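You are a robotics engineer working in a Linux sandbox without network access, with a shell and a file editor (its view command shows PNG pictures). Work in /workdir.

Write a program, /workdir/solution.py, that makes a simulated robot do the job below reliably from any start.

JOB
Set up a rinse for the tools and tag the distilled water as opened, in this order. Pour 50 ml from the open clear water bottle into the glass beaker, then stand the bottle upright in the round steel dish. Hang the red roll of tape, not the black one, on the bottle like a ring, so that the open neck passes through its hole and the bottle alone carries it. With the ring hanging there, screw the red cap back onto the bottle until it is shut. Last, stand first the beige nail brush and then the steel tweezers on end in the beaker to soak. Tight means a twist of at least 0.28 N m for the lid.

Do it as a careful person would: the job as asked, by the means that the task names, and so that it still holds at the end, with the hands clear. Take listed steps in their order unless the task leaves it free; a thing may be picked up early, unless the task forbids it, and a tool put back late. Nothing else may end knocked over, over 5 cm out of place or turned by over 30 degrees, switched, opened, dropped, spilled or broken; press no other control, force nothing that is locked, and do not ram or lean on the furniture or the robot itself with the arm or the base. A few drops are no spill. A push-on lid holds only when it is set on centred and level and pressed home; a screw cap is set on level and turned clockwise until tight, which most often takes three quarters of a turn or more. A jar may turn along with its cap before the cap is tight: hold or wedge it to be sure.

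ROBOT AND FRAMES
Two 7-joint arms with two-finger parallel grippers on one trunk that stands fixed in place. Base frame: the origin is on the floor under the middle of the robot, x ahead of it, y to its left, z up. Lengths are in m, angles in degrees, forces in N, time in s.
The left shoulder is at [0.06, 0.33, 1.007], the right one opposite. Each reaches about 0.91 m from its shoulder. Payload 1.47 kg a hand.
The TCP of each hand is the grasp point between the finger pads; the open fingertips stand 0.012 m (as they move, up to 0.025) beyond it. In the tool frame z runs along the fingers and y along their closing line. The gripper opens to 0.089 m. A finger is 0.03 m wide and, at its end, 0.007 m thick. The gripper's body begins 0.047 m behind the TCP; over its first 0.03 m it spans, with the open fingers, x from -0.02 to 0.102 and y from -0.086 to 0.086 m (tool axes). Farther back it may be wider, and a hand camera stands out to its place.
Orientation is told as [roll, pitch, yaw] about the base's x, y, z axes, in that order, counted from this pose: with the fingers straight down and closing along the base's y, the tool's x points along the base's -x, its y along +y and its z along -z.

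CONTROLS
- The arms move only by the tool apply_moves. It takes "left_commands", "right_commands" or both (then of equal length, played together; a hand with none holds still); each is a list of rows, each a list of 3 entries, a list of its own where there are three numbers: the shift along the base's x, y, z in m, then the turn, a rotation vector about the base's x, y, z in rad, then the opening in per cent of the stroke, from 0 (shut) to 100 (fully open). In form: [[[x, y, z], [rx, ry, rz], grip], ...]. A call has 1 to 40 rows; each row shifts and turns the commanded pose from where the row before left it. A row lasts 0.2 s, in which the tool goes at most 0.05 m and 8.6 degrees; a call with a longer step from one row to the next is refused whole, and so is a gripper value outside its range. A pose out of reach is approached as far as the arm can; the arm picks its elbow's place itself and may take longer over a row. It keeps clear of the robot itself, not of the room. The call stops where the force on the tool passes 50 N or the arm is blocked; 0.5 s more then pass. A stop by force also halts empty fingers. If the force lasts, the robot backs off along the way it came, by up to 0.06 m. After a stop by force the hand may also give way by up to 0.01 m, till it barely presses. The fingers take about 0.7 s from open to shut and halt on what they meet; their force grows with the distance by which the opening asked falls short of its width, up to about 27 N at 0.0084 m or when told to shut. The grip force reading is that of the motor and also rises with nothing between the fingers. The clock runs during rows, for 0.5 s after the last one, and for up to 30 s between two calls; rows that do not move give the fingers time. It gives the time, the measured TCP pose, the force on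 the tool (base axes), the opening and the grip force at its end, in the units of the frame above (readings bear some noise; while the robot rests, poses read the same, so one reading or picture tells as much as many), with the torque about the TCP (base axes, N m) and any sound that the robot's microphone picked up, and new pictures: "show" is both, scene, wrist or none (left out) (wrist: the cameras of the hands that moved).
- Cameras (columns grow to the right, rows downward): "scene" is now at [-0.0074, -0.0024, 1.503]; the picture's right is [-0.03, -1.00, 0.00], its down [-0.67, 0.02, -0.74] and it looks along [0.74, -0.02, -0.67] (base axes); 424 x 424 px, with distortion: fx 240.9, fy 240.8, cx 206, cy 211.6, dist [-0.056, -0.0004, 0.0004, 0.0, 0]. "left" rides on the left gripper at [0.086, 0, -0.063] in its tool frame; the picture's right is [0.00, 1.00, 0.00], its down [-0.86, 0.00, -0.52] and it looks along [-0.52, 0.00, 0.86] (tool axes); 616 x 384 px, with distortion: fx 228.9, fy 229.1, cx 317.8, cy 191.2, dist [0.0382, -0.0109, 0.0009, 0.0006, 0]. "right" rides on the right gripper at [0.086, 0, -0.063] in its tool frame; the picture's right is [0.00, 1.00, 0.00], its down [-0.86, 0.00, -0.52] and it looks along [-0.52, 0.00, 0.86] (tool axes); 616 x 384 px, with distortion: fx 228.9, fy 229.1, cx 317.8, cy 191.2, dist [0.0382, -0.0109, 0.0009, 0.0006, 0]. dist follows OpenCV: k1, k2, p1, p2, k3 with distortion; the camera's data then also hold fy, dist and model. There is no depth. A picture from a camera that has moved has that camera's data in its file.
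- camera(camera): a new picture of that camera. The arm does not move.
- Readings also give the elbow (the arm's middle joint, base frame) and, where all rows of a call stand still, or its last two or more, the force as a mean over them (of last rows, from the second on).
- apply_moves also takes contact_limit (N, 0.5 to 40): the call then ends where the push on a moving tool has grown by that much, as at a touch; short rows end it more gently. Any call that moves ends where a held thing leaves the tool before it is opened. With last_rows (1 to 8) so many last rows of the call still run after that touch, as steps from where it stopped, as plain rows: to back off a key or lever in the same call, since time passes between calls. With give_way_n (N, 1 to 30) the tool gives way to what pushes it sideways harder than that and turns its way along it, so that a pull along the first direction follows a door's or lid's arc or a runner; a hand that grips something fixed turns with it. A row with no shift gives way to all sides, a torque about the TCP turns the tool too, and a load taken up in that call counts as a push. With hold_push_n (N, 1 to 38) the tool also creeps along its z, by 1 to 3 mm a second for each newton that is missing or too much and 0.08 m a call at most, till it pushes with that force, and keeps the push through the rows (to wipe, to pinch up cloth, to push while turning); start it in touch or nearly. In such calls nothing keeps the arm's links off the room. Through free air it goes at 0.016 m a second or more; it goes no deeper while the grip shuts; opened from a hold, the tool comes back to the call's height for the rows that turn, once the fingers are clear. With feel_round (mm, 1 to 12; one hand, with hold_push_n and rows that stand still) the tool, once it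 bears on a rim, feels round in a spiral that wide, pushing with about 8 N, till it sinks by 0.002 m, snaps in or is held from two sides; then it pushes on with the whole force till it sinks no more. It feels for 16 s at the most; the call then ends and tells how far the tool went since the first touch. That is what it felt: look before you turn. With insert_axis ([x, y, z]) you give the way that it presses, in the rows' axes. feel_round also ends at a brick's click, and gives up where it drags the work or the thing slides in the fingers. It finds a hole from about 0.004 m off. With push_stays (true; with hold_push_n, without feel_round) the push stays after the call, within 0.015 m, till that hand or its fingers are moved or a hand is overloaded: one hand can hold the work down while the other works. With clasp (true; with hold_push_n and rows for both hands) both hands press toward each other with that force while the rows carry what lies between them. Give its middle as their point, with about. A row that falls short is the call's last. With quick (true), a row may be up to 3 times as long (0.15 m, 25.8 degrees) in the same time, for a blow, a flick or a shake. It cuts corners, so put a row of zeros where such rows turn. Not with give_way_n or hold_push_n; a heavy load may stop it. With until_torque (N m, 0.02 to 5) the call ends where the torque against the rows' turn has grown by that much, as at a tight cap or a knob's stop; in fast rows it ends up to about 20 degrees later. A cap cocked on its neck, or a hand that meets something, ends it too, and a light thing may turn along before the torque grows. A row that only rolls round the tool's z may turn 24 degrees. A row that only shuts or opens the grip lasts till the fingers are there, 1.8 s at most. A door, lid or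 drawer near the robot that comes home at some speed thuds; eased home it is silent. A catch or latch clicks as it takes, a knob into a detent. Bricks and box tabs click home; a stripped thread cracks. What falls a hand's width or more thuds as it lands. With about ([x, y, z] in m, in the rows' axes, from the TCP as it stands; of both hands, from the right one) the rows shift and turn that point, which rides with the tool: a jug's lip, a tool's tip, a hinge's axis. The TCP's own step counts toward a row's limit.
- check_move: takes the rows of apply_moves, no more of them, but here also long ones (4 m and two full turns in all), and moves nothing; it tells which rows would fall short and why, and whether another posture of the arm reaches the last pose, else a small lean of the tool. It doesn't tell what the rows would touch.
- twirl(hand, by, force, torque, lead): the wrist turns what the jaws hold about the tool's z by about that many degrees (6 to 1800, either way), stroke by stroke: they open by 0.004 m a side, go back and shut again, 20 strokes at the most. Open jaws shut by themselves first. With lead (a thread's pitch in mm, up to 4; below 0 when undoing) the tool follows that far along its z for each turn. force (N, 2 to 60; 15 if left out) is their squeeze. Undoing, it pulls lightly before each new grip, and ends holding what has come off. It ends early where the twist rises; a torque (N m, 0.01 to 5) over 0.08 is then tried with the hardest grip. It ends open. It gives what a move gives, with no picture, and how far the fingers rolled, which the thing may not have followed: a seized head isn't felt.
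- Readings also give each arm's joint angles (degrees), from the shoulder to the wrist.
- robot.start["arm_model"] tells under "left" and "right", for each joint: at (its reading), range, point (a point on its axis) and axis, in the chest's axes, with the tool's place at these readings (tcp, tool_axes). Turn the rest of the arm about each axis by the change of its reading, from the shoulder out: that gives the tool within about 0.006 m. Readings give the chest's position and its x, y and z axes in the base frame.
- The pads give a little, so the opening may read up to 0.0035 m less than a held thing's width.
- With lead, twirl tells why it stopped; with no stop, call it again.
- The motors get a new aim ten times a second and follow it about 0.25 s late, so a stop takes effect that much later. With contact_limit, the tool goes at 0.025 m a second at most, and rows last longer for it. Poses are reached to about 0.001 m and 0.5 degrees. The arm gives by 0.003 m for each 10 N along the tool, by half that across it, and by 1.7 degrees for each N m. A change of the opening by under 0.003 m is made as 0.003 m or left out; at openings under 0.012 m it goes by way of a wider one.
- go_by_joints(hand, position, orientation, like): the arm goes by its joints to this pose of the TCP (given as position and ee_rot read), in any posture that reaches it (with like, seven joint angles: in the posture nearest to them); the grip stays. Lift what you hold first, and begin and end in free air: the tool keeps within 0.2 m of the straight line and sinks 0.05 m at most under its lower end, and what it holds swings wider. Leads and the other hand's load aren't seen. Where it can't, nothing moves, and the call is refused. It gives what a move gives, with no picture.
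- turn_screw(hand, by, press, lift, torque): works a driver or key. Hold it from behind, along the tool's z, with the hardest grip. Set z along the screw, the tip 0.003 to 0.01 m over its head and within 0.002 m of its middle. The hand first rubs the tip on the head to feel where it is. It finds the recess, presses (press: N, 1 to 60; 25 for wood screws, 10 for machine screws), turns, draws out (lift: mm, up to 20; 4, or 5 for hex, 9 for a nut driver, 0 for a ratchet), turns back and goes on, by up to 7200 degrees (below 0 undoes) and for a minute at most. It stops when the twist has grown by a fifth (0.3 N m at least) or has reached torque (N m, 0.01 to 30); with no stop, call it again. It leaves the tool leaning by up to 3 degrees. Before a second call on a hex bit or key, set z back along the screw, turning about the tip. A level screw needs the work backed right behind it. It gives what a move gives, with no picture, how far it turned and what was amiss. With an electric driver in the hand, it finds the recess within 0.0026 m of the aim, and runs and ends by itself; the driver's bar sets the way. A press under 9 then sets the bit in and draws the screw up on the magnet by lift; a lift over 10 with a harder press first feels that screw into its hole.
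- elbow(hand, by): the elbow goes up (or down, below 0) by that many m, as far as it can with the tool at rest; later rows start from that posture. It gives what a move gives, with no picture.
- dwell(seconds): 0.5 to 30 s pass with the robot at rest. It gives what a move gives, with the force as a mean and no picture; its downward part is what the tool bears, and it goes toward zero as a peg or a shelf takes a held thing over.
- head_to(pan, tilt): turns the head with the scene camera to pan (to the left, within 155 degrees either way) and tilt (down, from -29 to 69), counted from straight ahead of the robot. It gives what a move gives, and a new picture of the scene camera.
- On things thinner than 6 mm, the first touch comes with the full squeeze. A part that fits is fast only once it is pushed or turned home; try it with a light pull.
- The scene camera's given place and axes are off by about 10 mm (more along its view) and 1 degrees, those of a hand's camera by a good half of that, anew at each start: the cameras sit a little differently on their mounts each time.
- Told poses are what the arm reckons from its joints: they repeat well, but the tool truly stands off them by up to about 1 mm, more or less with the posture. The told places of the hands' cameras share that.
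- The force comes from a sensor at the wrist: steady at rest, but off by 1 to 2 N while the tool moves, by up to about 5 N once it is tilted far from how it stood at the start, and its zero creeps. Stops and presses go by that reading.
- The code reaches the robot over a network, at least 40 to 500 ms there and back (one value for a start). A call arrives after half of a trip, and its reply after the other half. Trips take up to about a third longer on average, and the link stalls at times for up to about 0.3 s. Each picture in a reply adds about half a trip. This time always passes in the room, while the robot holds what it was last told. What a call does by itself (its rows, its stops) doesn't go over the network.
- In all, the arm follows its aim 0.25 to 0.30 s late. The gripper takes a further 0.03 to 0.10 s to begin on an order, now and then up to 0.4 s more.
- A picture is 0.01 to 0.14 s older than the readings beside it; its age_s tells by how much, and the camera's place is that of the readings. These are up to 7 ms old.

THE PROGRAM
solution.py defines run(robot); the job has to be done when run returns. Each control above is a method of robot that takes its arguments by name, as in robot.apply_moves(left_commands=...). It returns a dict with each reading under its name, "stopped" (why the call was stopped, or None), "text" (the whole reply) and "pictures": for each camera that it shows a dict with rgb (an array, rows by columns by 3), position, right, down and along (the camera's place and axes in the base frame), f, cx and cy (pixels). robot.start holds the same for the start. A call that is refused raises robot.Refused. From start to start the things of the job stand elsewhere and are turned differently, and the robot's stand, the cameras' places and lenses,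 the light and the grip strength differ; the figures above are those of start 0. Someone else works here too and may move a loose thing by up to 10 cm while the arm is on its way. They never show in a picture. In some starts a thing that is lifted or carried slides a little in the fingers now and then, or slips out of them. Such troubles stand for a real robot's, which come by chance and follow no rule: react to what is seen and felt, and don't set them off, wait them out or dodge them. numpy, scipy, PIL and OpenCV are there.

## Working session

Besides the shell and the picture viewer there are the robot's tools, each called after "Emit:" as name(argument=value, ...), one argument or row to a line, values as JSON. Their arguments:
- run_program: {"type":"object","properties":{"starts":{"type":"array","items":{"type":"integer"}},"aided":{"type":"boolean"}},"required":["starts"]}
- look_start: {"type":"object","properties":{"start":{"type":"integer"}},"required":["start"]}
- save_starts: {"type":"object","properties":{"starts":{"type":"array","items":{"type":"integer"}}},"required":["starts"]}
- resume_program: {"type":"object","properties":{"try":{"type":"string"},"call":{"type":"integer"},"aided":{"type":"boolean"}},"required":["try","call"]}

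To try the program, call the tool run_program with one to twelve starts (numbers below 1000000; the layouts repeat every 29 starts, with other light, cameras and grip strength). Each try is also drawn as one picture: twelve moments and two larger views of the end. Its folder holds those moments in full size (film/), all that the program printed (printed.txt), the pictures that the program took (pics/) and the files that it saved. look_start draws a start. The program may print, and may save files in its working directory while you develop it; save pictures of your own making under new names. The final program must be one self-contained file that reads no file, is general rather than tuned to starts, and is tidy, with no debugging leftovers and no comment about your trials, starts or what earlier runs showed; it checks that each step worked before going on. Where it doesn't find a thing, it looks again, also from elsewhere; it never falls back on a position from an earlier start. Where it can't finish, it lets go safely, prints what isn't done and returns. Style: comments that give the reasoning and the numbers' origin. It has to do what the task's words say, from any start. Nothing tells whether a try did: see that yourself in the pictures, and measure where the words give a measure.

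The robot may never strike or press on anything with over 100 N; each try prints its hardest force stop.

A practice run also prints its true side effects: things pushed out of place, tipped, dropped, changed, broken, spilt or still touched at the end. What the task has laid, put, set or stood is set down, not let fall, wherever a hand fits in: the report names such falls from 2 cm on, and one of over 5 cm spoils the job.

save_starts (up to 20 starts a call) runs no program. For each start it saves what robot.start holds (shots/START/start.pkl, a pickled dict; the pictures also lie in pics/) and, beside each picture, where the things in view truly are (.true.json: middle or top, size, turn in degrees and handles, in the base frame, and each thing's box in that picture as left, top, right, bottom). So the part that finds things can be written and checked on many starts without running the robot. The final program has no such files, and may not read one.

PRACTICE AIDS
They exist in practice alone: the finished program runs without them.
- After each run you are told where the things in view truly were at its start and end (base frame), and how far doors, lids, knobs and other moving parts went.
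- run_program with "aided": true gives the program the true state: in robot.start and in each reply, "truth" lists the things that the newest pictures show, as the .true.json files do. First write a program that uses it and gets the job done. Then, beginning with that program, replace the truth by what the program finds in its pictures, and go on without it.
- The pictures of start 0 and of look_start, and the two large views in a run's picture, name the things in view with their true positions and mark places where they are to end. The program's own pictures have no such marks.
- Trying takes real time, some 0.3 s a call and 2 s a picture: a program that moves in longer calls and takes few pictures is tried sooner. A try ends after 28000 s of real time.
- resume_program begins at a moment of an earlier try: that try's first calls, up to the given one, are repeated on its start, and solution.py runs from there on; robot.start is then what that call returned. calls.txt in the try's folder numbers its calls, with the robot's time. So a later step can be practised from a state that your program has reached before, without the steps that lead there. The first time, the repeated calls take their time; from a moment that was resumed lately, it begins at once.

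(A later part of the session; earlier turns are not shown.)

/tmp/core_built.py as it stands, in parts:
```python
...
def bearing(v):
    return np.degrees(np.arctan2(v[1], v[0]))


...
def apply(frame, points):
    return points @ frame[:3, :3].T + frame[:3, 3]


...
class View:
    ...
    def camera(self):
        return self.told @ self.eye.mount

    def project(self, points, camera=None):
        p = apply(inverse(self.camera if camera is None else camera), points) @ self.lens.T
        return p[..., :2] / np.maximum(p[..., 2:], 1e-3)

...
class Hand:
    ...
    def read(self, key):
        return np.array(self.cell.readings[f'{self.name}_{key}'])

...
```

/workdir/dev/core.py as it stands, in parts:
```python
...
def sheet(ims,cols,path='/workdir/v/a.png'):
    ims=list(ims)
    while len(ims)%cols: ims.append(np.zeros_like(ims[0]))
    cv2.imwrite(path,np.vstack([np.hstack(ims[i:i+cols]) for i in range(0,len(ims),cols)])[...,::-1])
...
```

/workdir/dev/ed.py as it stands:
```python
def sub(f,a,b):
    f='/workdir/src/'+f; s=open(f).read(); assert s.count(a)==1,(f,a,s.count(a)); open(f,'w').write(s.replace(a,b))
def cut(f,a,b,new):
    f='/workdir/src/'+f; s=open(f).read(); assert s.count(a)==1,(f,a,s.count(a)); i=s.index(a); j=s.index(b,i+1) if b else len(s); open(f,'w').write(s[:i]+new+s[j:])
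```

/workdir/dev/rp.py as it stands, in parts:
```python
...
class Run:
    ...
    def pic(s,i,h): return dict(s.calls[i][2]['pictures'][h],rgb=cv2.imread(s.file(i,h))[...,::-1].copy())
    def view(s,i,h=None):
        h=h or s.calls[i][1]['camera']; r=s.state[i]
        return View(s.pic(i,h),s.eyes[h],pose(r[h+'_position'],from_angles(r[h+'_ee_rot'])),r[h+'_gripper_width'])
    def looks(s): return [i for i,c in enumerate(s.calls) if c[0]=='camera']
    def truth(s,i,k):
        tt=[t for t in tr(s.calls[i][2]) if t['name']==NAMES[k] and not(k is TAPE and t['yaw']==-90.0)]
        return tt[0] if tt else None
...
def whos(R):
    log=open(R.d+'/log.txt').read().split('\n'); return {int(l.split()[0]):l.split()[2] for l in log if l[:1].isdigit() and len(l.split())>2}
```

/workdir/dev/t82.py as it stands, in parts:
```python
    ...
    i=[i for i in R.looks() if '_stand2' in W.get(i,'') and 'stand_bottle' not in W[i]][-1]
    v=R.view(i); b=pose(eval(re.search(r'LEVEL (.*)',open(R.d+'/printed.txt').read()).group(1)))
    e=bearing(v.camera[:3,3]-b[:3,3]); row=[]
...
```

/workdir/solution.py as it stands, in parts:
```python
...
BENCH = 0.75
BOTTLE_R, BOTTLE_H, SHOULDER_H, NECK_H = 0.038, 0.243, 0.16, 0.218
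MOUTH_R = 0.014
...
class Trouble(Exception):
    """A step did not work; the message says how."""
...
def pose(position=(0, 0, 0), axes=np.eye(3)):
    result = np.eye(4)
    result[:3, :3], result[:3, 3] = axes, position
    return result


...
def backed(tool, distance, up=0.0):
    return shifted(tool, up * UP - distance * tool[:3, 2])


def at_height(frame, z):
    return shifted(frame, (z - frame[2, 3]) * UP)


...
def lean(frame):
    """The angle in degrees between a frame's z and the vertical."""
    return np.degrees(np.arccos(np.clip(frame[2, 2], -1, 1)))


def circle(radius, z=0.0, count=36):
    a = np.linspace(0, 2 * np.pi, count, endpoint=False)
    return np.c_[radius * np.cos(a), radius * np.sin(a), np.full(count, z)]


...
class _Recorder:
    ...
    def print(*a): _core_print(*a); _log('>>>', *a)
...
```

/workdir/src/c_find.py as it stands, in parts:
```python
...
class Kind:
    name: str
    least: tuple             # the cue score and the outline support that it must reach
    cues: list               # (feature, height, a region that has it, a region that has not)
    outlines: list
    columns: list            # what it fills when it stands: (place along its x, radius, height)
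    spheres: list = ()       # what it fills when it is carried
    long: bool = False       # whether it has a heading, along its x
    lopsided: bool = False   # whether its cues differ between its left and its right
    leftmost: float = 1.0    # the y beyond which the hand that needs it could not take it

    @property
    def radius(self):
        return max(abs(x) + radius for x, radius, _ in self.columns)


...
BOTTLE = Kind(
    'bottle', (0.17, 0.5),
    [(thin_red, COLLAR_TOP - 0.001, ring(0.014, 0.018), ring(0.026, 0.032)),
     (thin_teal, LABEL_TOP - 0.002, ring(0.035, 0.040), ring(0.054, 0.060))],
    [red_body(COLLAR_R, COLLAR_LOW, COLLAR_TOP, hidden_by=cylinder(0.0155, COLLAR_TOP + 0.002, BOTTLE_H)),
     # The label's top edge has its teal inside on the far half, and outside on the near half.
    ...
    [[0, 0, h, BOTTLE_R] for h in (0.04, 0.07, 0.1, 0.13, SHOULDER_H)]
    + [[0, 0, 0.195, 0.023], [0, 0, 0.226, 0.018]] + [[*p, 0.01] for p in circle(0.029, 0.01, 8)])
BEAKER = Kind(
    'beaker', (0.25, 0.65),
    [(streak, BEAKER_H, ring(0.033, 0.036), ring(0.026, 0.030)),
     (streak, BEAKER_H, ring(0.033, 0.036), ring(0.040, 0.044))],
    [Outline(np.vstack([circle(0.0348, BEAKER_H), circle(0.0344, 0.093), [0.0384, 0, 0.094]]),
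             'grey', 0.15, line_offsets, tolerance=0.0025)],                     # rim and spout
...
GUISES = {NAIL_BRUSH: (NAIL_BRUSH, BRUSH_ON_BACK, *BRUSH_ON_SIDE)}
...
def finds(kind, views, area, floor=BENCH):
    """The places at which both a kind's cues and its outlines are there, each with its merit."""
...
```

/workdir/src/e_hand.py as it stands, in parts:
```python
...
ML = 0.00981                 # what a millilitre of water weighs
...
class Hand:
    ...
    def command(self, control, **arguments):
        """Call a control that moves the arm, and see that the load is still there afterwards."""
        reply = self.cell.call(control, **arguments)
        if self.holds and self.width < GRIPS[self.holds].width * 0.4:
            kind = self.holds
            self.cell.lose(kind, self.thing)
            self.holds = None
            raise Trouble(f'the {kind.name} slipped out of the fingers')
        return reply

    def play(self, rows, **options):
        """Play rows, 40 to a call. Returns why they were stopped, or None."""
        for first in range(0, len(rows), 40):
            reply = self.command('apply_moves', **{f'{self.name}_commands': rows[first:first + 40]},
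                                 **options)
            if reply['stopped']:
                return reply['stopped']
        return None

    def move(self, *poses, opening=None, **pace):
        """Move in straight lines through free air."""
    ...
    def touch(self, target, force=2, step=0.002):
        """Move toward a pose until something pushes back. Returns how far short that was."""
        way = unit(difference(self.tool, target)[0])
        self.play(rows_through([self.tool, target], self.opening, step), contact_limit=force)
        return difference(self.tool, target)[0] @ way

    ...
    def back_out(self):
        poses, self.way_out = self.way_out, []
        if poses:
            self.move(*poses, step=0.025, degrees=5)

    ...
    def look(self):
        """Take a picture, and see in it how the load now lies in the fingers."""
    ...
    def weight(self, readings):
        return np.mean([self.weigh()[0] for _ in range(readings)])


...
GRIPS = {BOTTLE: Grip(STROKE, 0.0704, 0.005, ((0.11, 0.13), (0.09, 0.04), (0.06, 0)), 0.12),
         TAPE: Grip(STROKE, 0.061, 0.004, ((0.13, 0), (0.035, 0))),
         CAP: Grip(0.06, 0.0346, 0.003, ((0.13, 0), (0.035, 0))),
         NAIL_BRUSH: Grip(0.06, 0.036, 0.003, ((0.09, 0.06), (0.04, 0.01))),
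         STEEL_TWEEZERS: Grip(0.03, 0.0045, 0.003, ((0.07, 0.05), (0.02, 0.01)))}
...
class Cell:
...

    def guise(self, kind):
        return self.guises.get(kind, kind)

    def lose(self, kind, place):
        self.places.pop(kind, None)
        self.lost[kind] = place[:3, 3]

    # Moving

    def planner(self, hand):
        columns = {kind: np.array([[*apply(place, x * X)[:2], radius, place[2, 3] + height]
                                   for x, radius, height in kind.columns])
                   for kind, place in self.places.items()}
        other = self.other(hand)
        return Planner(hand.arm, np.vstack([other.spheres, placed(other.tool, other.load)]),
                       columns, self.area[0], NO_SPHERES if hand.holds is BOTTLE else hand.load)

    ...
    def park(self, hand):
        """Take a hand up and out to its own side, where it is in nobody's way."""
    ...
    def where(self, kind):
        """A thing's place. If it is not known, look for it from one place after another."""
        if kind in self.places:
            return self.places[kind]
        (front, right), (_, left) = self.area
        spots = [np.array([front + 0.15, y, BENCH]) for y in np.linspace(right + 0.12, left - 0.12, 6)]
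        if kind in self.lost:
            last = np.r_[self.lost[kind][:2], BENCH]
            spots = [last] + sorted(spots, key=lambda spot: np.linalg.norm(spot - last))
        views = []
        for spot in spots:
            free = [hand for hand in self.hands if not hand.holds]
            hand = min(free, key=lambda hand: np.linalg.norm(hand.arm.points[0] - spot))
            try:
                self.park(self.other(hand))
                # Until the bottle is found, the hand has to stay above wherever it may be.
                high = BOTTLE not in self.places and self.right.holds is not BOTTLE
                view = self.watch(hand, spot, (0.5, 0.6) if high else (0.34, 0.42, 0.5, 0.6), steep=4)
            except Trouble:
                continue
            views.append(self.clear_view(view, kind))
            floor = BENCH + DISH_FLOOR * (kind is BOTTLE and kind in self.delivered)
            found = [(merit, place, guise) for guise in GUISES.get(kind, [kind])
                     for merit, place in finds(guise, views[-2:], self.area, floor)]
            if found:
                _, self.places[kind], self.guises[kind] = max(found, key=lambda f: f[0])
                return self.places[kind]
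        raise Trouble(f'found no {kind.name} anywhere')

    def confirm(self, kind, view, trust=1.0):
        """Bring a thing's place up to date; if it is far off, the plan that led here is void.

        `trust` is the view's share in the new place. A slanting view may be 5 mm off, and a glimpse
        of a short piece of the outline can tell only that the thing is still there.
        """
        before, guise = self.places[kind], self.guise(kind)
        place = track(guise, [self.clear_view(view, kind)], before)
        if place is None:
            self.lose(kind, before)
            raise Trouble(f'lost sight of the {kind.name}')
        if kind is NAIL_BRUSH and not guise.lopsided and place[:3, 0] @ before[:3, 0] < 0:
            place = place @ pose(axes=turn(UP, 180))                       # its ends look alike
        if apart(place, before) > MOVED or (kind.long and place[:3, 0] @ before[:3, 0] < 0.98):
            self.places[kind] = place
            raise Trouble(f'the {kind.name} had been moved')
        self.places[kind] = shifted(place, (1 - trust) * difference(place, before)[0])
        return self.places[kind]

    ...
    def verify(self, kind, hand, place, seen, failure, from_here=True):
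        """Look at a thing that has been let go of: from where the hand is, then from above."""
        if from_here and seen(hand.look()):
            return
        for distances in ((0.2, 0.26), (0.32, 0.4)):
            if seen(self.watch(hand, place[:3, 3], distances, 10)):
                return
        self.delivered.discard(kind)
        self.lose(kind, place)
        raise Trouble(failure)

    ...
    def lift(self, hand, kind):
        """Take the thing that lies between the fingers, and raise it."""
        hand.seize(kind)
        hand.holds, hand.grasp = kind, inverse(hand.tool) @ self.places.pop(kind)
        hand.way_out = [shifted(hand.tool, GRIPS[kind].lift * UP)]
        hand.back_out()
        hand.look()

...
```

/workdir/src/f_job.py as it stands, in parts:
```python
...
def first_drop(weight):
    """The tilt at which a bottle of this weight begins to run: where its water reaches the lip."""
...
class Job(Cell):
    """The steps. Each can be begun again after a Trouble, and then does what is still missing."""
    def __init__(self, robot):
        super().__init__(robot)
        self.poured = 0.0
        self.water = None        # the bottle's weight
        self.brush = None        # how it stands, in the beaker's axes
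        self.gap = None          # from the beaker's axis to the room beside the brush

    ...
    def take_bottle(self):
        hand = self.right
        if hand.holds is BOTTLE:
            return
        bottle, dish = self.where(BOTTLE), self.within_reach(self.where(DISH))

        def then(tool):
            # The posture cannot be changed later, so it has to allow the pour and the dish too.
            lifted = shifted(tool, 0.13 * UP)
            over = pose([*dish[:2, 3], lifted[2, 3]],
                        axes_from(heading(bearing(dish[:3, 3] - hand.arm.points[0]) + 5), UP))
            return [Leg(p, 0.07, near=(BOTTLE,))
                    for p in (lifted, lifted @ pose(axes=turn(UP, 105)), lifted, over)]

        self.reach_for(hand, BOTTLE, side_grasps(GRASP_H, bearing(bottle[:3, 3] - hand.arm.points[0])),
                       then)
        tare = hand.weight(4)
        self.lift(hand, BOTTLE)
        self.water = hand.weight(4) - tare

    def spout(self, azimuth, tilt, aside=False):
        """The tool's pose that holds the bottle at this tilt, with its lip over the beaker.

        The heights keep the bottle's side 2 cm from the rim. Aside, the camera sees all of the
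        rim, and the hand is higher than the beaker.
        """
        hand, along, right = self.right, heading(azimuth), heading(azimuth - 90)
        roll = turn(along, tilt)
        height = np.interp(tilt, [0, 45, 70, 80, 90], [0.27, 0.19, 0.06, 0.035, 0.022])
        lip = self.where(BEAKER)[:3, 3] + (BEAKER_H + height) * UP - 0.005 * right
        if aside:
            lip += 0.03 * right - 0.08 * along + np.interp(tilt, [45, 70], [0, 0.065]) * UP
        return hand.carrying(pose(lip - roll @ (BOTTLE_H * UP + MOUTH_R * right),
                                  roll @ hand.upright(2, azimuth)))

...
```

```bash
cd /workdir/dev; export OMP_NUM_THREADS=1 OPENBLAS_NUM_THREADS=1; cat > /tmp/e2.py <<'E'
from ed import *
cut('e_hand.py','''        if self.holds and self.width < GRIPS[self.holds].width * 0.4:''','''    def play(''','''        grip = GRIPS.get(self.holds)
        if grip and self.width < max(0.4 * grip.width, grip.width - 2 * grip.tolerance):
            self.cell.slipped(self)
        return reply

''')
sub('e_hand.py','''    # Moving
''','''    def slipped(self, hand):
        """Note where a hand's load has gone, and end the step."""
        kind, place, hand.holds = hand.holds, hand.thing, None
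        if kind is BOTTLE and lean(place) < 15:
            # It has slid straight down. Fingers that have caught its neck lower it to the bench.
            self.places[kind] = pose([*place[:2, 3], BENCH])
            if hand.width > MOUTH_R:
                hand.touch(at_height(hand.tool, BENCH + SHOULDER_H), step=0.004)
            hand.way_out = [backed(hand.tool, 0.1, 0.03)]
        else:
            self.lose(kind, place)
        raise Trouble(f'the {kind.name} slipped out of the fingers')

    # Moving
''')
sub('e_hand.py','''        views = []
        for spot in spots:''','''        views, found = [], []
        for spot in spots:''')
sub('e_hand.py','''(0.34, 0.42, 0.5, 0.6), steep=4)''','''(0.34, 0.42, 0.5, 0.6),
                                  4 * kind.steep)''')
cut('e_hand.py','''            found = [(merit, place, guise) for guise''','''    def confirm(''','''            found += [(merit / np.prod(guise.least), place, guise) for guise in GUISES.get(kind, [kind])
                      for merit, place in finds(guise, views[-2:], self.area, floor)]
            if any(clearness > 1.7 for clearness, _, _ in found):      # a doubtful one may be bettered
                break
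        if not found:
            raise Trouble(f'found no {kind.name} anywhere')
        _, self.places[kind], self.guises[kind] = max(found, key=lambda f: f[0])
        return self.places[kind]

''')
sub('e_hand.py','distances, 10)):','distances, 10 * kind.steep)):')
sub('c_find.py','''    leftmost: float = 1.0 ''','''    steep: int = 1           # 1 if it shows best from above, -1 if aslant
    leftmost: float = 1.0 ''')
sub('c_find.py','''for p in circle(0.029, 0.01, 8)])''','''for p in circle(0.029, 0.01, 8)], steep=-1)''')
sub('f_job.py','''        self.water = None        # the bottle's weight
''','''        self.tare = 0.0          # what the right hand weighs when it is empty
''')
sub('f_job.py','''        tare = hand.weight(4)
        self.lift(hand, BOTTLE)
        self.water = hand.weight(4) - tare
''','''        self.tare = hand.weight(4)
        self.lift(hand, BOTTLE)
''')
sub('f_job.py','''        self.where(BEAKER)
        self.park(self.left)
        onset = first_drop(self.water - self.poured * ML)
''','''        onset = first_drop(hand.weight(4) - self.tare)
        self.where(BEAKER)
        self.park(self.left)
''')
E
PYTHONPATH=. python3 /tmp/e2.py; cd ..; cat > dev/e_gauge.py <<'E'

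# ---- experiment: pictures of the water's level from the pouring hand
_let_run = Job.let_run
def _gauge(self, azimuth, rest):
    h = self.right
    h.move(backed(self.spout(azimuth, rest), 0.08), step=0.015)
    h.look(); h.look()
    h.move(self.spout(azimuth, rest), step=0.015)
def _let_run2(self, azimuth, rest, onset):
    global AMOUNT
    print('GAUGE', self.places[BEAKER][:3, 3].round(5).tolist())
    _gauge(self, azimuth, rest)
    for AMOUNT in (30, 50, 65):
        _let_run(self, azimuth, rest, onset + self.poured / 27)
        _gauge(self, azimuth, rest); print('EST', round(self.poured, 1))
    self.right.back_out()
    raise SystemExit
Job.let_run = _let_run2
_r = _core_run
def _core_run(robot):
    try: _r(robot)
    except SystemExit: pass
E
./build.sh dev; cat dev/e_gauge.py >> solution.py
```

```text
2281 solution.py
```

Emit:
run_program(
  starts=[1,2,3,4],
  aided=true,
)

```text
start 1: the program ran to its end; ended at 199 s after 144 calls; force stops 0; side effects: bottle is still touched; picture: runs/022_start1/film.png
truly, at the start (base frame, m): distilled water bottle middle [0.538, -0.078, 0.871], turned -71.0 degrees; lab beaker middle [0.544, -0.197, 0.797], turned -173.0 degrees; parts dish top [0.665, 0.22, 0.764], turned -90.0 degrees; insulating tape middle [0.716, 0.356, 0.759], turned 99.0 degrees; nail brush middle [0.57, -0.399, 0.767], turned -165.0 degrees; beaker top [0.542, -0.197, 0.754], turned -173.0 degrees; tweezers middle [0.656, -0.294, 0.754], turned -27.0 degrees
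truly, at the end (base frame, m): distilled water bottle middle [0.537, -0.28, 0.992], turned -41.0 degrees; lab beaker middle [0.544, -0.197, 0.797], turned -173.0 degrees; parts dish top [0.665, 0.22, 0.764], turned -90.0 degrees; insulating tape middle [0.716, 0.356, 0.759], turned 99.0 degrees; nail brush middle [0.57, -0.399, 0.767], turned -165.0 degrees; tweezers middle [0.656, -0.294, 0.754], turned -27.0 degrees; tester bay spring middle [0.816, -0.19, 0.784], slid to -0.0 (shut 0.0, open 0.004); rechargeable battery middle [0.798, -0.406, 0.757], turned -81.0 degrees; insulating tape middle [0.625, 0.46, 0.759], turned -90.0 degrees; rechargeable battery middle [0.812, -0.445, 0.757], turned -98.0 degrees; tester dial middle [0.878, -0.226, 0.788], turned to 0.0 degrees (shut 0.0, open 180.0); rechargeable battery middle [0.791, -0.484, 0.757], turned -76.0 degrees; battery tester middle [0.875, -0.212, 0.769], turned -90.0 degrees; copy socket lever middle [0.867, -0.104, 0.804], turned to 0.0 degrees (shut 0.0, open 80.0); battery charger middle [0.89, -0.335, 0.769], turned -90.0 degrees; rechargeable battery middle [0.806, -0.523, 0.757], turned -101.0 degrees
truly, parts that move: soldering station switch turns from 0 (shut) to 44 (open) degrees: -0 at the start, -0 to -0 on the way, -0 at the end; copy socket jaw slides from 0 (shut) to 5 (open) mm: 0 at the start, 0 to 0 on the way, 0 at the end; tester dial turns from 0 (shut) to 180 (open) degrees: 0 at the start, 0 to 0 on the way, 0 at the end; tester bay spring slides from 0 (shut) to 4 (open) mm: -0 at the start, -0 to -0 on the way, -0 at the end; first charger bay spring slides from 0 (shut) to 4 (open) mm: -0 at the start, -0 to -0 on the way, -0 at the end; copy socket lever turns from 0 (shut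) to 80 (open) degrees: 0 at the start, 0 to 0 on the way, 0 at the end
GAUGE [0.54256, -0.19668, 0.75]
EST 28.0
EST 54.2
EST 65.8

start 2: the program ran to its end; ended at 176 s after 142 calls; force stops 0; side effects: bottle is still touched; picture: runs/022_start2/film.png
truly, at the start (base frame, m): distilled water bottle middle [0.648, 0.023, 0.871], turned 77.0 degrees; lab beaker middle [0.64, -0.09, 0.797], turned -81.0 degrees; parts dish top [0.594, 0.232, 0.764], turned 90.0 degrees; insulating tape middle [0.68, 0.439, 0.759], turned 116.0 degrees; nail brush middle [0.525, -0.067, 0.767], turned -10.0 degrees; beaker top [0.64, -0.092, 0.754], turned -81.0 degrees; tweezers middle [0.536, -0.34, 0.754], turned 126.0 degrees
truly, at the end (base frame, m): distilled water bottle middle [0.606, -0.171, 0.993], turned 105.0 degrees; lab beaker middle [0.64, -0.09, 0.797], turned -81.0 degrees; parts dish top [0.594, 0.232, 0.764], turned 90.0 degrees; insulating tape middle [0.68, 0.439, 0.759], turned 116.0 degrees; nail brush middle [0.525, -0.067, 0.767], turned -10.0 degrees; beaker top [0.64, -0.092, 0.754], turned -81.0 degrees; tweezers middle [0.536, -0.34, 0.754], turned 126.0 degrees; tester dial middle [0.828, -0.226, 0.788], turned to 0.0 degrees (shut 0.0, open 180.0); battery tester middle [0.825, -0.212, 0.769], turned -90.0 degrees; check button middle [0.846, -0.051, 0.784], slid to -0.0 (shut 0.0, open 0.003); chip programmer middle [0.865, -0.075, 0.77], turned -90.0 degrees; memory chip middle [0.734, 0.062, 0.753], turned -66.0 degrees; memory chip middle [0.772, 0.038, 0.753], turned -128.0 degrees; rechargeable battery middle [0.748, -0.406, 0.757], turned -81.0 degrees; battery charger middle [0.84, -0.335, 0.769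], turned -90.0 degrees; insulating tape middle [0.575, 0.46, 0.759], turned -90.0 degrees
truly, parts that move: soldering station switch turns from 0 (shut) to 44 (open) degrees: -0 at the start, -0 to -0 on the way, -0 at the end; copy socket jaw slides from 0 (shut) to 5 (open) mm: 0 at the start, 0 to 0 on the way, 0 at the end; tester dial turns from 0 (shut) to 180 (open) degrees: 0 at the start, 0 to 0 on the way, 0 at the end; tester bay spring slides from 0 (shut) to 4 (open) mm: -0 at the start, -0 to -0 on the way, -0 at the end; check button slides from 0 (shut) to 3 (open) mm: -0 at the start, -0 to -0 on the way, -0 at the end; eraser timer dial turns from 0 (shut) to 270 (open) degrees: 0 at the start, 0 to 0 on the way, 0 at the end; copy socket lever turns from 0 (shut) to 80 (open) degrees: 0 at the start, 0 to 0 on the way, 0 at the end
GAUGE [0.63997, -0.09267, 0.75]
EST 32.5
EST 51.3
EST 62.7

start 3: the program ran to its end; ended at 190 s after 156 calls; force stops 0; side effects: bottle is still touched; picture: runs/022_start3/film.png
truly, at the start (base frame, m): distilled water bottle middle [0.567, -0.057, 0.871], turned 170.0 degrees; lab beaker middle [0.731, -0.374, 0.797], turned 38.0 degrees; parts dish top [0.665, 0.17, 0.764], turned -90.0 degrees; insulating tape middle [0.558, 0.295, 0.759], turned -77.0 degrees; nail brush middle [0.688, -0.509, 0.767], turned 111.0 degrees; beaker top [0.732, -0.373, 0.754], turned 38.0 degrees; tweezers middle [0.543, -0.176, 0.754], turned 47.0 degrees; lid middle [0.57, 0.07, 0.761], turned -90.0 degrees
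truly, at the end (base frame, m): distilled water bottle middle [0.668, -0.424, 0.993], turned 140.0 degrees; lab beaker middle [0.731, -0.374, 0.797], turned 38.0 degrees; parts dish top [0.665, 0.17, 0.764], turned -90.0 degrees; insulating tape middle [0.558, 0.295, 0.759], turned -77.0 degrees; nail brush middle [0.688, -0.509, 0.767], turned 111.0 degrees; beaker top [0.732, -0.373, 0.754], turned 38.0 degrees; tweezers middle [0.543, -0.176, 0.754], turned 47.0 degrees; rechargeable battery middle [0.812, -0.495, 0.757], turned -98.0 degrees; rechargeable battery middle [0.791, -0.534, 0.757], turned -76.0 degrees; rechargeable battery middle [0.806, -0.573, 0.757], turned -101.0 degrees; battery charger middle [0.89, -0.385, 0.769], turned -90.0 degrees; tester dial middle [0.878, -0.276, 0.788], turned to 0.0 degrees (shut 0.0, open 180.0); insulating tape middle [0.625, 0.41, 0.759], turned -90.0 degrees; battery tester middle [0.875, -0.262, 0.769], turned -90.0 degrees; soldering iron middle [0.823, 0.372, 0.788], turned -90.0 degrees; contact cleaner bottle trigger middle [1.072, -0.49, 0.93], turned to -0.0 degrees (shut 0.0, open 20.0)
truly, parts that move: soldering station switch turns from 0 (shut) to 44 (open) degrees: -0 at the start, -0 to -0 on the way, -0 at the end; copy socket jaw slides from 0 (shut) to 5 (open) mm: 0 at the start, 0 to 0 on the way, 0 at the end; tester bay spring slides from 0 (shut) to 4 (open) mm: -0 at the start, -0 to -0 on the way, -0 at the end; tester dial turns from 0 (shut) to 180 (open) degrees: 0 at the start, 0 to 0 on the way, 0 at the end; copy socket lever turns from 0 (shut) to 80 (open) degrees: 0 at the start, 0 to 0 on the way, 0 at the end; contact cleaner bottle trigger turns from 0 (shut) to 20 (open) degrees: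 -0 at the start, -0 to -0 on the way, -0 at the end; write button slides from 0 (shut) to 3 (open) mm: -0 at the start, -0 to -0 on the way, -0 at the end; first charger bay spring slides from 0 (shut) to 4 (open) mm: -0 at the start, -0 to -0 on the way, -0 at the end
GAUGE [0.73156, -0.37407, 0.75]
EST 29.9
EST 50.3
EST 66.7

start 4: the program ran to its end; ended at 265 s after 152 calls; force stops 0; side effects: bottle is still touched; picture: runs/022_start4/film.png
truly, at the start (base frame, m): distilled water bottle middle [0.565, -0.025, 0.871], turned 39.0 degrees; lab beaker middle [0.638, 0.092, 0.797], turned -173.0 degrees; parts dish top [0.578, 0.284, 0.764], turned 139.0 degrees; insulating tape middle [0.643, 0.546, 0.759], turned -106.0 degrees; nail brush middle [0.589, -0.452, 0.767], turned 150.0 degrees; tweezers middle [0.588, -0.33, 0.754], turned 59.0 degrees
truly, at the end (base frame, m): distilled water bottle middle [0.608, 0.012, 0.994], turned 44.0 degrees; lab beaker middle [0.638, 0.092, 0.797], turned -173.0 degrees; parts dish top [0.578, 0.284, 0.764], turned 139.0 degrees; insulating tape middle [0.643, 0.546, 0.759], turned -106.0 degrees; nail brush middle [0.589, -0.452, 0.767], turned 150.0 degrees; tweezers middle [0.588, -0.33, 0.754], turned 59.0 degrees; lid middle [0.52, 0.12, 0.761], turned -90.0 degrees; memory chip middle [0.729, 0.011, 0.753], turned -102.0 degrees; memory chip middle [0.734, 0.062, 0.753], turned -66.0 degrees; memory chip middle [0.772, 0.038, 0.753], turned -128.0 degrees; solder wick middle [0.745, 0.115, 0.754], turned -115.0 degrees; memory chip middle [0.816, 0.016, 0.753], turned -27.0 degrees; eraser timer dial middle [0.848, 0.043, 0.786], turned to 0.0 degrees (shut 0.0, open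 270.0); check button middle [0.846, -0.051, 0.784], slid to -0.0 (shut 0.0, open 0.003); circuit board middle [0.756, 0.178, 0.76], turned -114.0 degrees; chip programmer middle [0.865, -0.075, 0.77], turned -90.0 degrees
truly, parts that move: soldering station switch turns from 0 (shut) to 44 (open) degrees: -0 at the start, -0 to -0 on the way, -0 at the end; copy socket jaw slides from 0 (shut) to 5 (open) mm: 0 at the start, 0 to 0 on the way, 0 at the end; tester dial turns from 0 (shut) to 180 (open) degrees: 0 at the start, 0 to 0 on the way, 0 at the end; write button slides from 0 (shut) to 3 (open) mm: -0 at the start, -0 to -0 on the way, -0 at the end; tester bay spring slides from 0 (shut) to 4 (open) mm: -0 at the start, -0 to -0 on the way, -0 at the end; check button slides from 0 (shut) to 3 (open) mm: -0 at the start, -0 to -0 on the way, -0 at the end; copy socket lever turns from 0 (shut) to 80 (open) degrees: 0 at the start, 0 to 0 on the way, 0 at the end; eraser timer dial turns from 0 (shut) to 270 (open) degrees: 0 at the start, 0 to 0 on the way, 0 at the end
GAUGE [0.63636, 0.09397, 0.75]
EST 29.6
EST 48.2
EST 64.9
```

```bash
cd /workdir/dev; export OMP_NUM_THREADS=1 OPENBLAS_NUM_THREADS=1; cat > t85.py <<'E'
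from rp import *
ims=[]
for n in (1,2,3,4):
    R=Run(f'022_start{n}'); W=whos(R); L=[i for i in R.looks() if '_gauge' in W[i]][::2]
    for i in L:
        im=R.pic(i,'right')['rgb']; ims.append(np.rot90(im[40:300,330:],-1))
sheet(ims,4)
E
python3 t85.py
```

```text
(no output)
```

View /workdir/v/a.png

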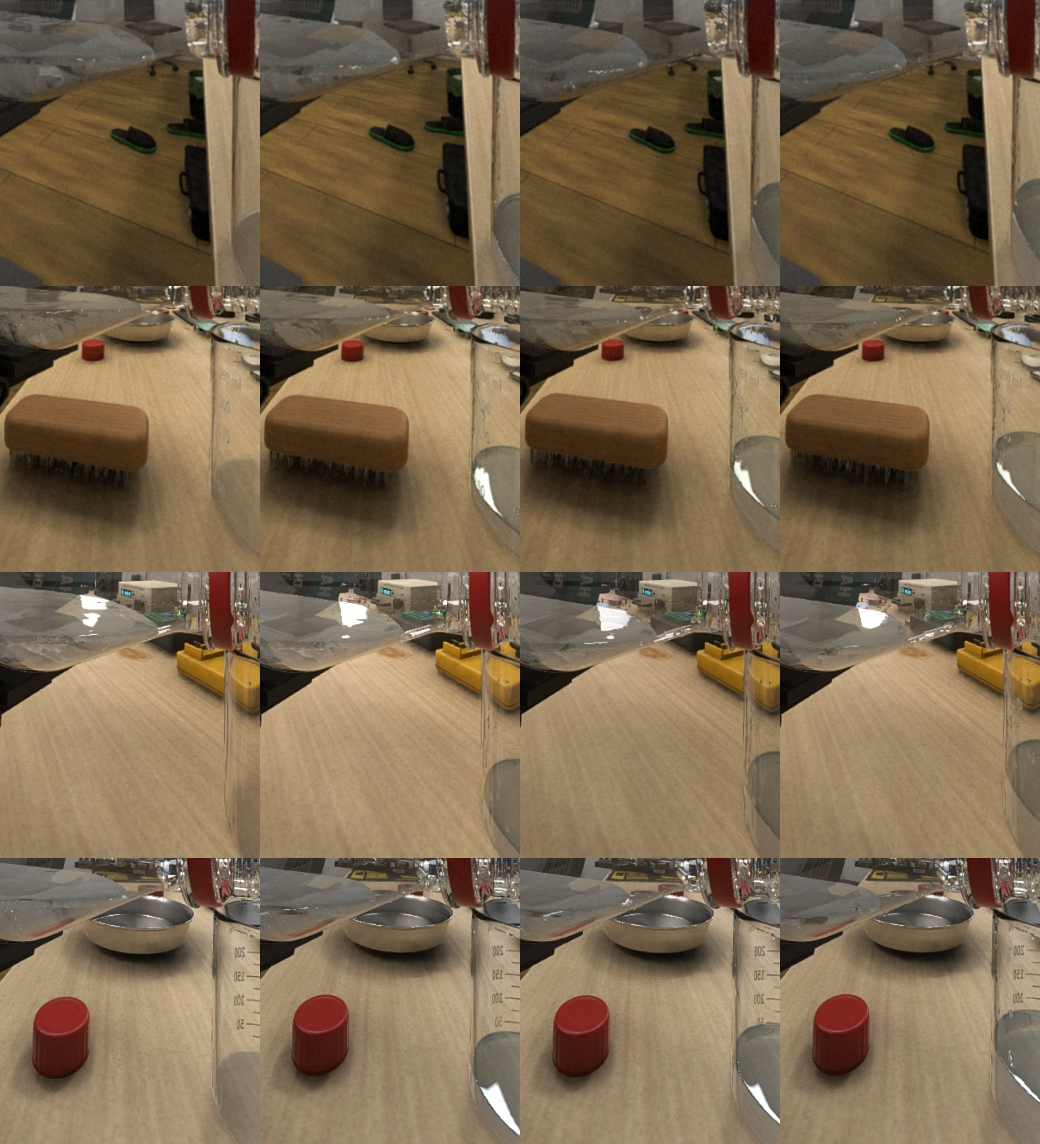

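```bash
cd /workdir/dev; export OMP_NUM_THREADS=1 OPENBLAS_NUM_THREADS=1; sed -i 's/im\[40:300,330:\],-1))/cv2.resize(im[0:110,446:],None,fx=1.8,fy=1.8,interpolation=cv2.INTER_CUBIC),-1))/; s/sheet(ims,4)/sheet(ims,8)/' t85.py; python3 t85.py
```

```text
(no output)
```

View /workdir/v/a.png

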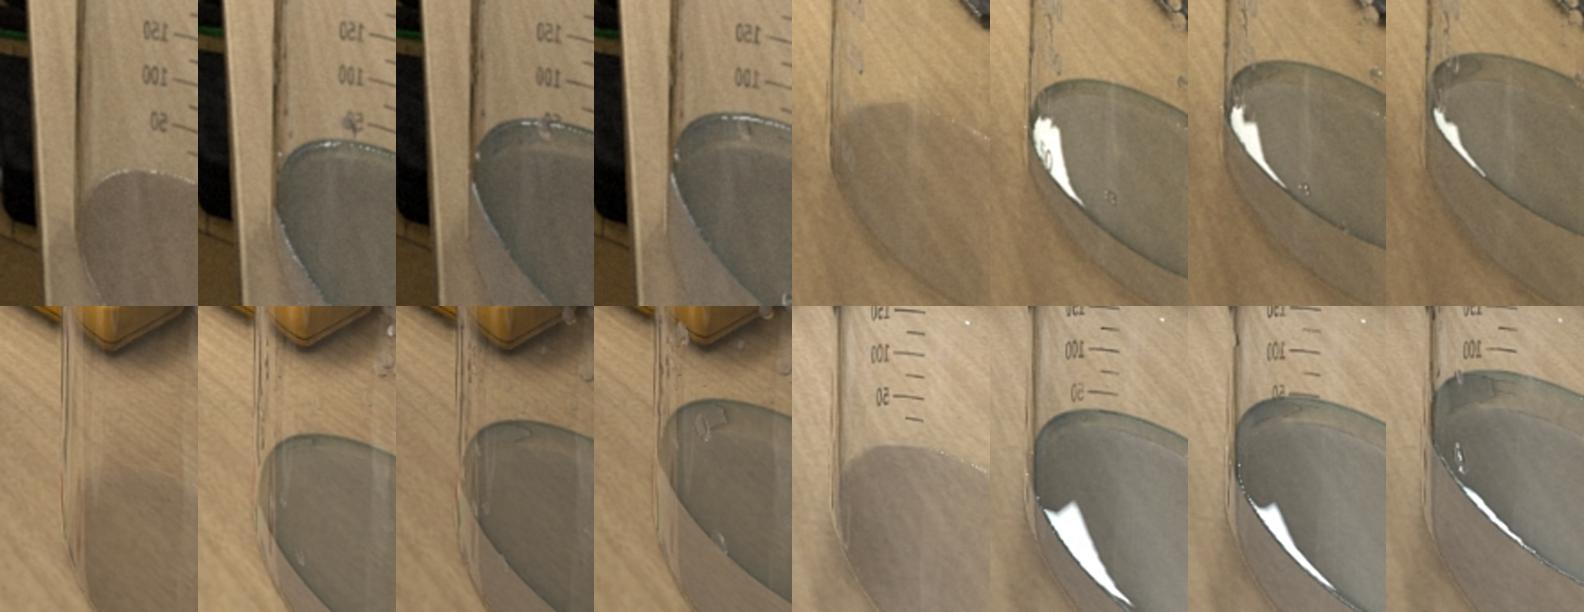

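```bash
cd /workdir/dev; export OMP_NUM_THREADS=1 OPENBLAS_NUM_THREADS=1; sed -n 1,140p ../src/b_camera.py
```

```text
# ------------------------------------------------------------------------------------- cameras

class Eye:
    """What is learnt about one hand camera: how it really sits, and how it shows the bench."""

    def __init__(self):
        self.mount = np.eye(4)
        self.wood = np.ones(3, np.float32)


class View:
    """One undistorted picture of a hand camera, with the tool's pose when it was taken."""

    def __init__(self, picture, eye, tool, width):
        self.eye, self.tool, self.width = eye, tool, width
        self.lens = np.array([[picture['f'], 0, picture['cx']],
                              [0, picture['fy'], picture['cy']], [0, 0, 1.0]])
        self.told = pose(picture['position'],
                         np.column_stack([picture[k] for k in ('right', 'down', 'along')]))
        self.size = picture['rgb'].shape[1::-1]
        maps = cv2.initUndistortRectifyMap(self.lens, np.array(picture['dist'], float), None,
                                           self.lens, self.size, cv2.CV_32FC1)
        self.rgb = cv2.remap(picture['rgb'], *maps, cv2.INTER_CUBIC, None, cv2.BORDER_REPLICATE)
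        self.covered = cv2.remap(np.ones(self.size[::-1], np.float32), *maps, cv2.INTER_LINEAR)

    @property
    def camera(self):
        return self.told @ self.eye.mount

    def project(self, points, camera=None):
        p = apply(inverse(self.camera if camera is None else camera), points) @ self.lens.T
        return p[..., :2] / np.maximum(p[..., 2:], 1e-3)

    def rays(self, pixels):
        """Directions in the camera's own axes."""
        return np.c_[pixels, np.ones(len(pixels))] @ np.linalg.inv(self.lens).T

    def without(self, bodies):
        """This view, less what the bodies cover. Each is the hull of spheres (x, y, z, radius)."""
        ball = np.vstack([np.roll(circle(1.08, count=12), k, 1) for k in range(3)])
        other = copy.copy(self)
        other.clear = self.clear.copy()
        for spheres in bodies:
            points = (spheres[:, None, :3] + (spheres[:, None, 3:] + 0.003) * ball).reshape(-1, 3)
            points = points[apply(inverse(self.camera), points)[:, 2] > 0.01]
            if len(points):
                cv2.fillConvexPoly(other.clear, cv2.convexHull(self.project(points).astype(np.int32)), 0)
        return other

    @cached_property
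    def clear(self):
        """1 where the picture shows the room, 0 on the hand's own fingers."""
        mask = self.covered.copy()
        tip, inner = tip_reach(self.width), self.width / 2
        plate = [[x, y, z] for x in (-0.016, 0.016) for y in (inner - 0.001, inner + 0.014)
                 for z in (tip - 0.002, tip - 0.05)]
        link = [[x, y, z] for x in (-0.012, 0.016)
                for y, z in ((inner - 0.004, tip - 0.045), (inner + 0.016, tip - 0.04),
                             (0.06 + 0.6 * inner, tip - 0.075), (inner - 0.004, tip - 0.07))]
        for part in (plate, link):
            for side in (1, -1):
                pixels = self.project(apply(self.tool, np.array(part) * [1, side, 1]))
                cv2.fillConvexPoly(mask, cv2.convexHull(pixels.astype(np.int32)), 0)
        return mask

    # Colours are divided by that of the bench, which cancels the camera's cast: bare wood then
    # has equal channels in light and in shadow.
    @cached_property
    def colour(self):
        return cv2.GaussianBlur(self.rgb.astype(np.float32), (0, 0), 0.7) / self.eye.wood

    @cached_property
    def grey(self):
        return self.colour.mean(2)

    @cached_property
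    def redness(self):
        r, g = self.colour[..., 0], self.colour[..., 1]
        return (r - g) / (r + g + 0.1)

    @cached_property
    def yellowness(self):
        g, b = self.colour[..., 1], self.colour[..., 2]
        return (g - b) / (g + b + 0.1)

    @cached_property
    def red_level(self):
        """Unlike the ratio above this is linear, so a blurred edge stays in its place."""
        return self.colour[..., 0] - self.colour[..., 1]

    @cached_property
    def warm_level(self):
        return self.colour[..., 0] - self.colour[..., 2]

    @cached_property
    def shade(self):
        """Lower than the wood's both where steel is dark and where it glints, white as it is."""
        return self.colour[..., 0] + self.warm_level

    @cached_property
    def thin_dark(self):
        """By what share a line of up to 9 px is darker than its surroundings."""
        around = cv2.morphologyEx(self.grey, cv2.MORPH_CLOSE,
                                  cv2.getStructuringElement(cv2.MORPH_ELLIPSE, (9, 9)))
        return (around - self.grey) / (around + 0.05)


def sample(image, pixels):
    pixels = pixels.astype(np.float32).reshape(len(pixels), -1, 2)
    return cv2.remap(image, pixels, None, cv2.INTER_LINEAR)


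def edge_offsets(image, pixels, normals, reach, scale=None):
    """How far along each normal the image falls most steeply (in px), and by how much."""
    steps = np.arange(-reach - 1.5, reach + 1.6, 0.5)
    profile = sample(image, pixels[:, None] + steps[:, None] * normals[:, None])
    fall = profile[:, :-4] - profile[:, 4:]
    return peak_offsets(fall, steps[2:-2], reach)


def line_offsets(image, pixels, normals, reach, scale):
    """How far along each normal a dark line of 2 mm lies (in px), and by what share it is darker."""
    steps = np.arange(-reach - 0.5, reach + 0.6, 0.5)
    half = 0.001 * scale[:, None]

    def profile(aside):
        return sample(image, pixels[:, None] + (steps + aside)[..., None] * normals[:, None])

    middle = (profile(-0.6 * half) + profile(0 * half) + profile(0.6 * half)) / 3
    beside = np.array([profile(side * (1.3 * half + 2.5)) for side in (1, -1)])
    darker = (beside.min(0) + beside.mean(0) - 2 * middle) / (beside.sum(0) + 0.1)
    # The lens spreads a line over some 3 px, so a thinner one looks paler than it is.
    return peak_offsets(darker * np.clip(1.5 / half, 1, 2.5), steps, reach)


def peak_offsets(response, steps, reach):
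    """The best local peak of each row, nearer ones preferred, to a fraction of a step."""
    before, middle, after = response[:, :-2], response[:, 1:-1], response[:, 2:]
    peaks = np.where((middle >= before) & (middle > after), middle, 0)
```

```bash
cd /workdir/dev; export OMP_NUM_THREADS=1 OPENBLAS_NUM_THREADS=1; cat > t86.py <<'E'
from rp import *
import re
ims=[]
for n in (1,2,3,4):
    R=Run(f'022_start{n}'); W=whos(R); L=[i for i in R.looks() if '_gauge' in W[i]][::2]
    txt=open(R.d+'/printed.txt').read(); b=pose(eval(re.search(r'GAUGE (.*)',txt).group(1))); est=[0]+[float(x) for x in re.findall(r'EST (.*)',txt)]
    t=R.truth(0,BEAKER) or R.truth(L[0],BEAKER); print(t, b[:3,3])
    for i,e in zip(L,est):
        v=R.view(i); az=bearing(b[:3,3]-v.camera[:3,3]); zs=np.arange(50,-10,-.2)
        a=np.radians(az+np.linspace(70,-70,190)); P=np.stack([np.cos(a)*.033+0*zs[:,None],np.sin(a)*.033+0*zs[:,None],zs[:,None]/1000+0*a],-1)
        im=cv2.remap(v.rgb,v.project(apply(b,P)).astype(np.float32),None,cv2.INTER_CUBIC).astype(float); im=np.clip((im-np.median(im[:50],(0,1)))*2+160,0,255).astype(np.uint8)
        for z in range(-10,55,5):
            r=int((zs[0]-z)*5); cv2.line(im,(0,r),(12,r),(255,0,0)); cv2.putText(im,str(z),(14,r+4),0,.35,(255,0,0))
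        cv2.putText(im,f'{e:.0f}',(80,290),0,.6,(255,255,0)); ims.append(im)
sheet(ims,8)
E
python3 t86.py
```

```text
{'name': 'beaker', 'top': [0.542, -0.197, 0.754], 'size': [0.047, 0.047], 'yaw': -173.0} [ 0.54 -0.2   0.75]
{'name': 'beaker', 'top': [0.64, -0.092, 0.754], 'size': [0.047, 0.047], 'yaw': -81.0} [ 0.64 -0.09  0.75]
{'name': 'beaker', 'top': [0.732, -0.373, 0.754], 'size': [0.047, 0.047], 'yaw': 38.0} [ 0.73 -0.37  0.75]
{'name': 'beaker', 'top': [0.636, 0.092, 0.754], 'size': [0.047, 0.047], 'yaw': -173.0} [0.64 0.09 0.75]
```

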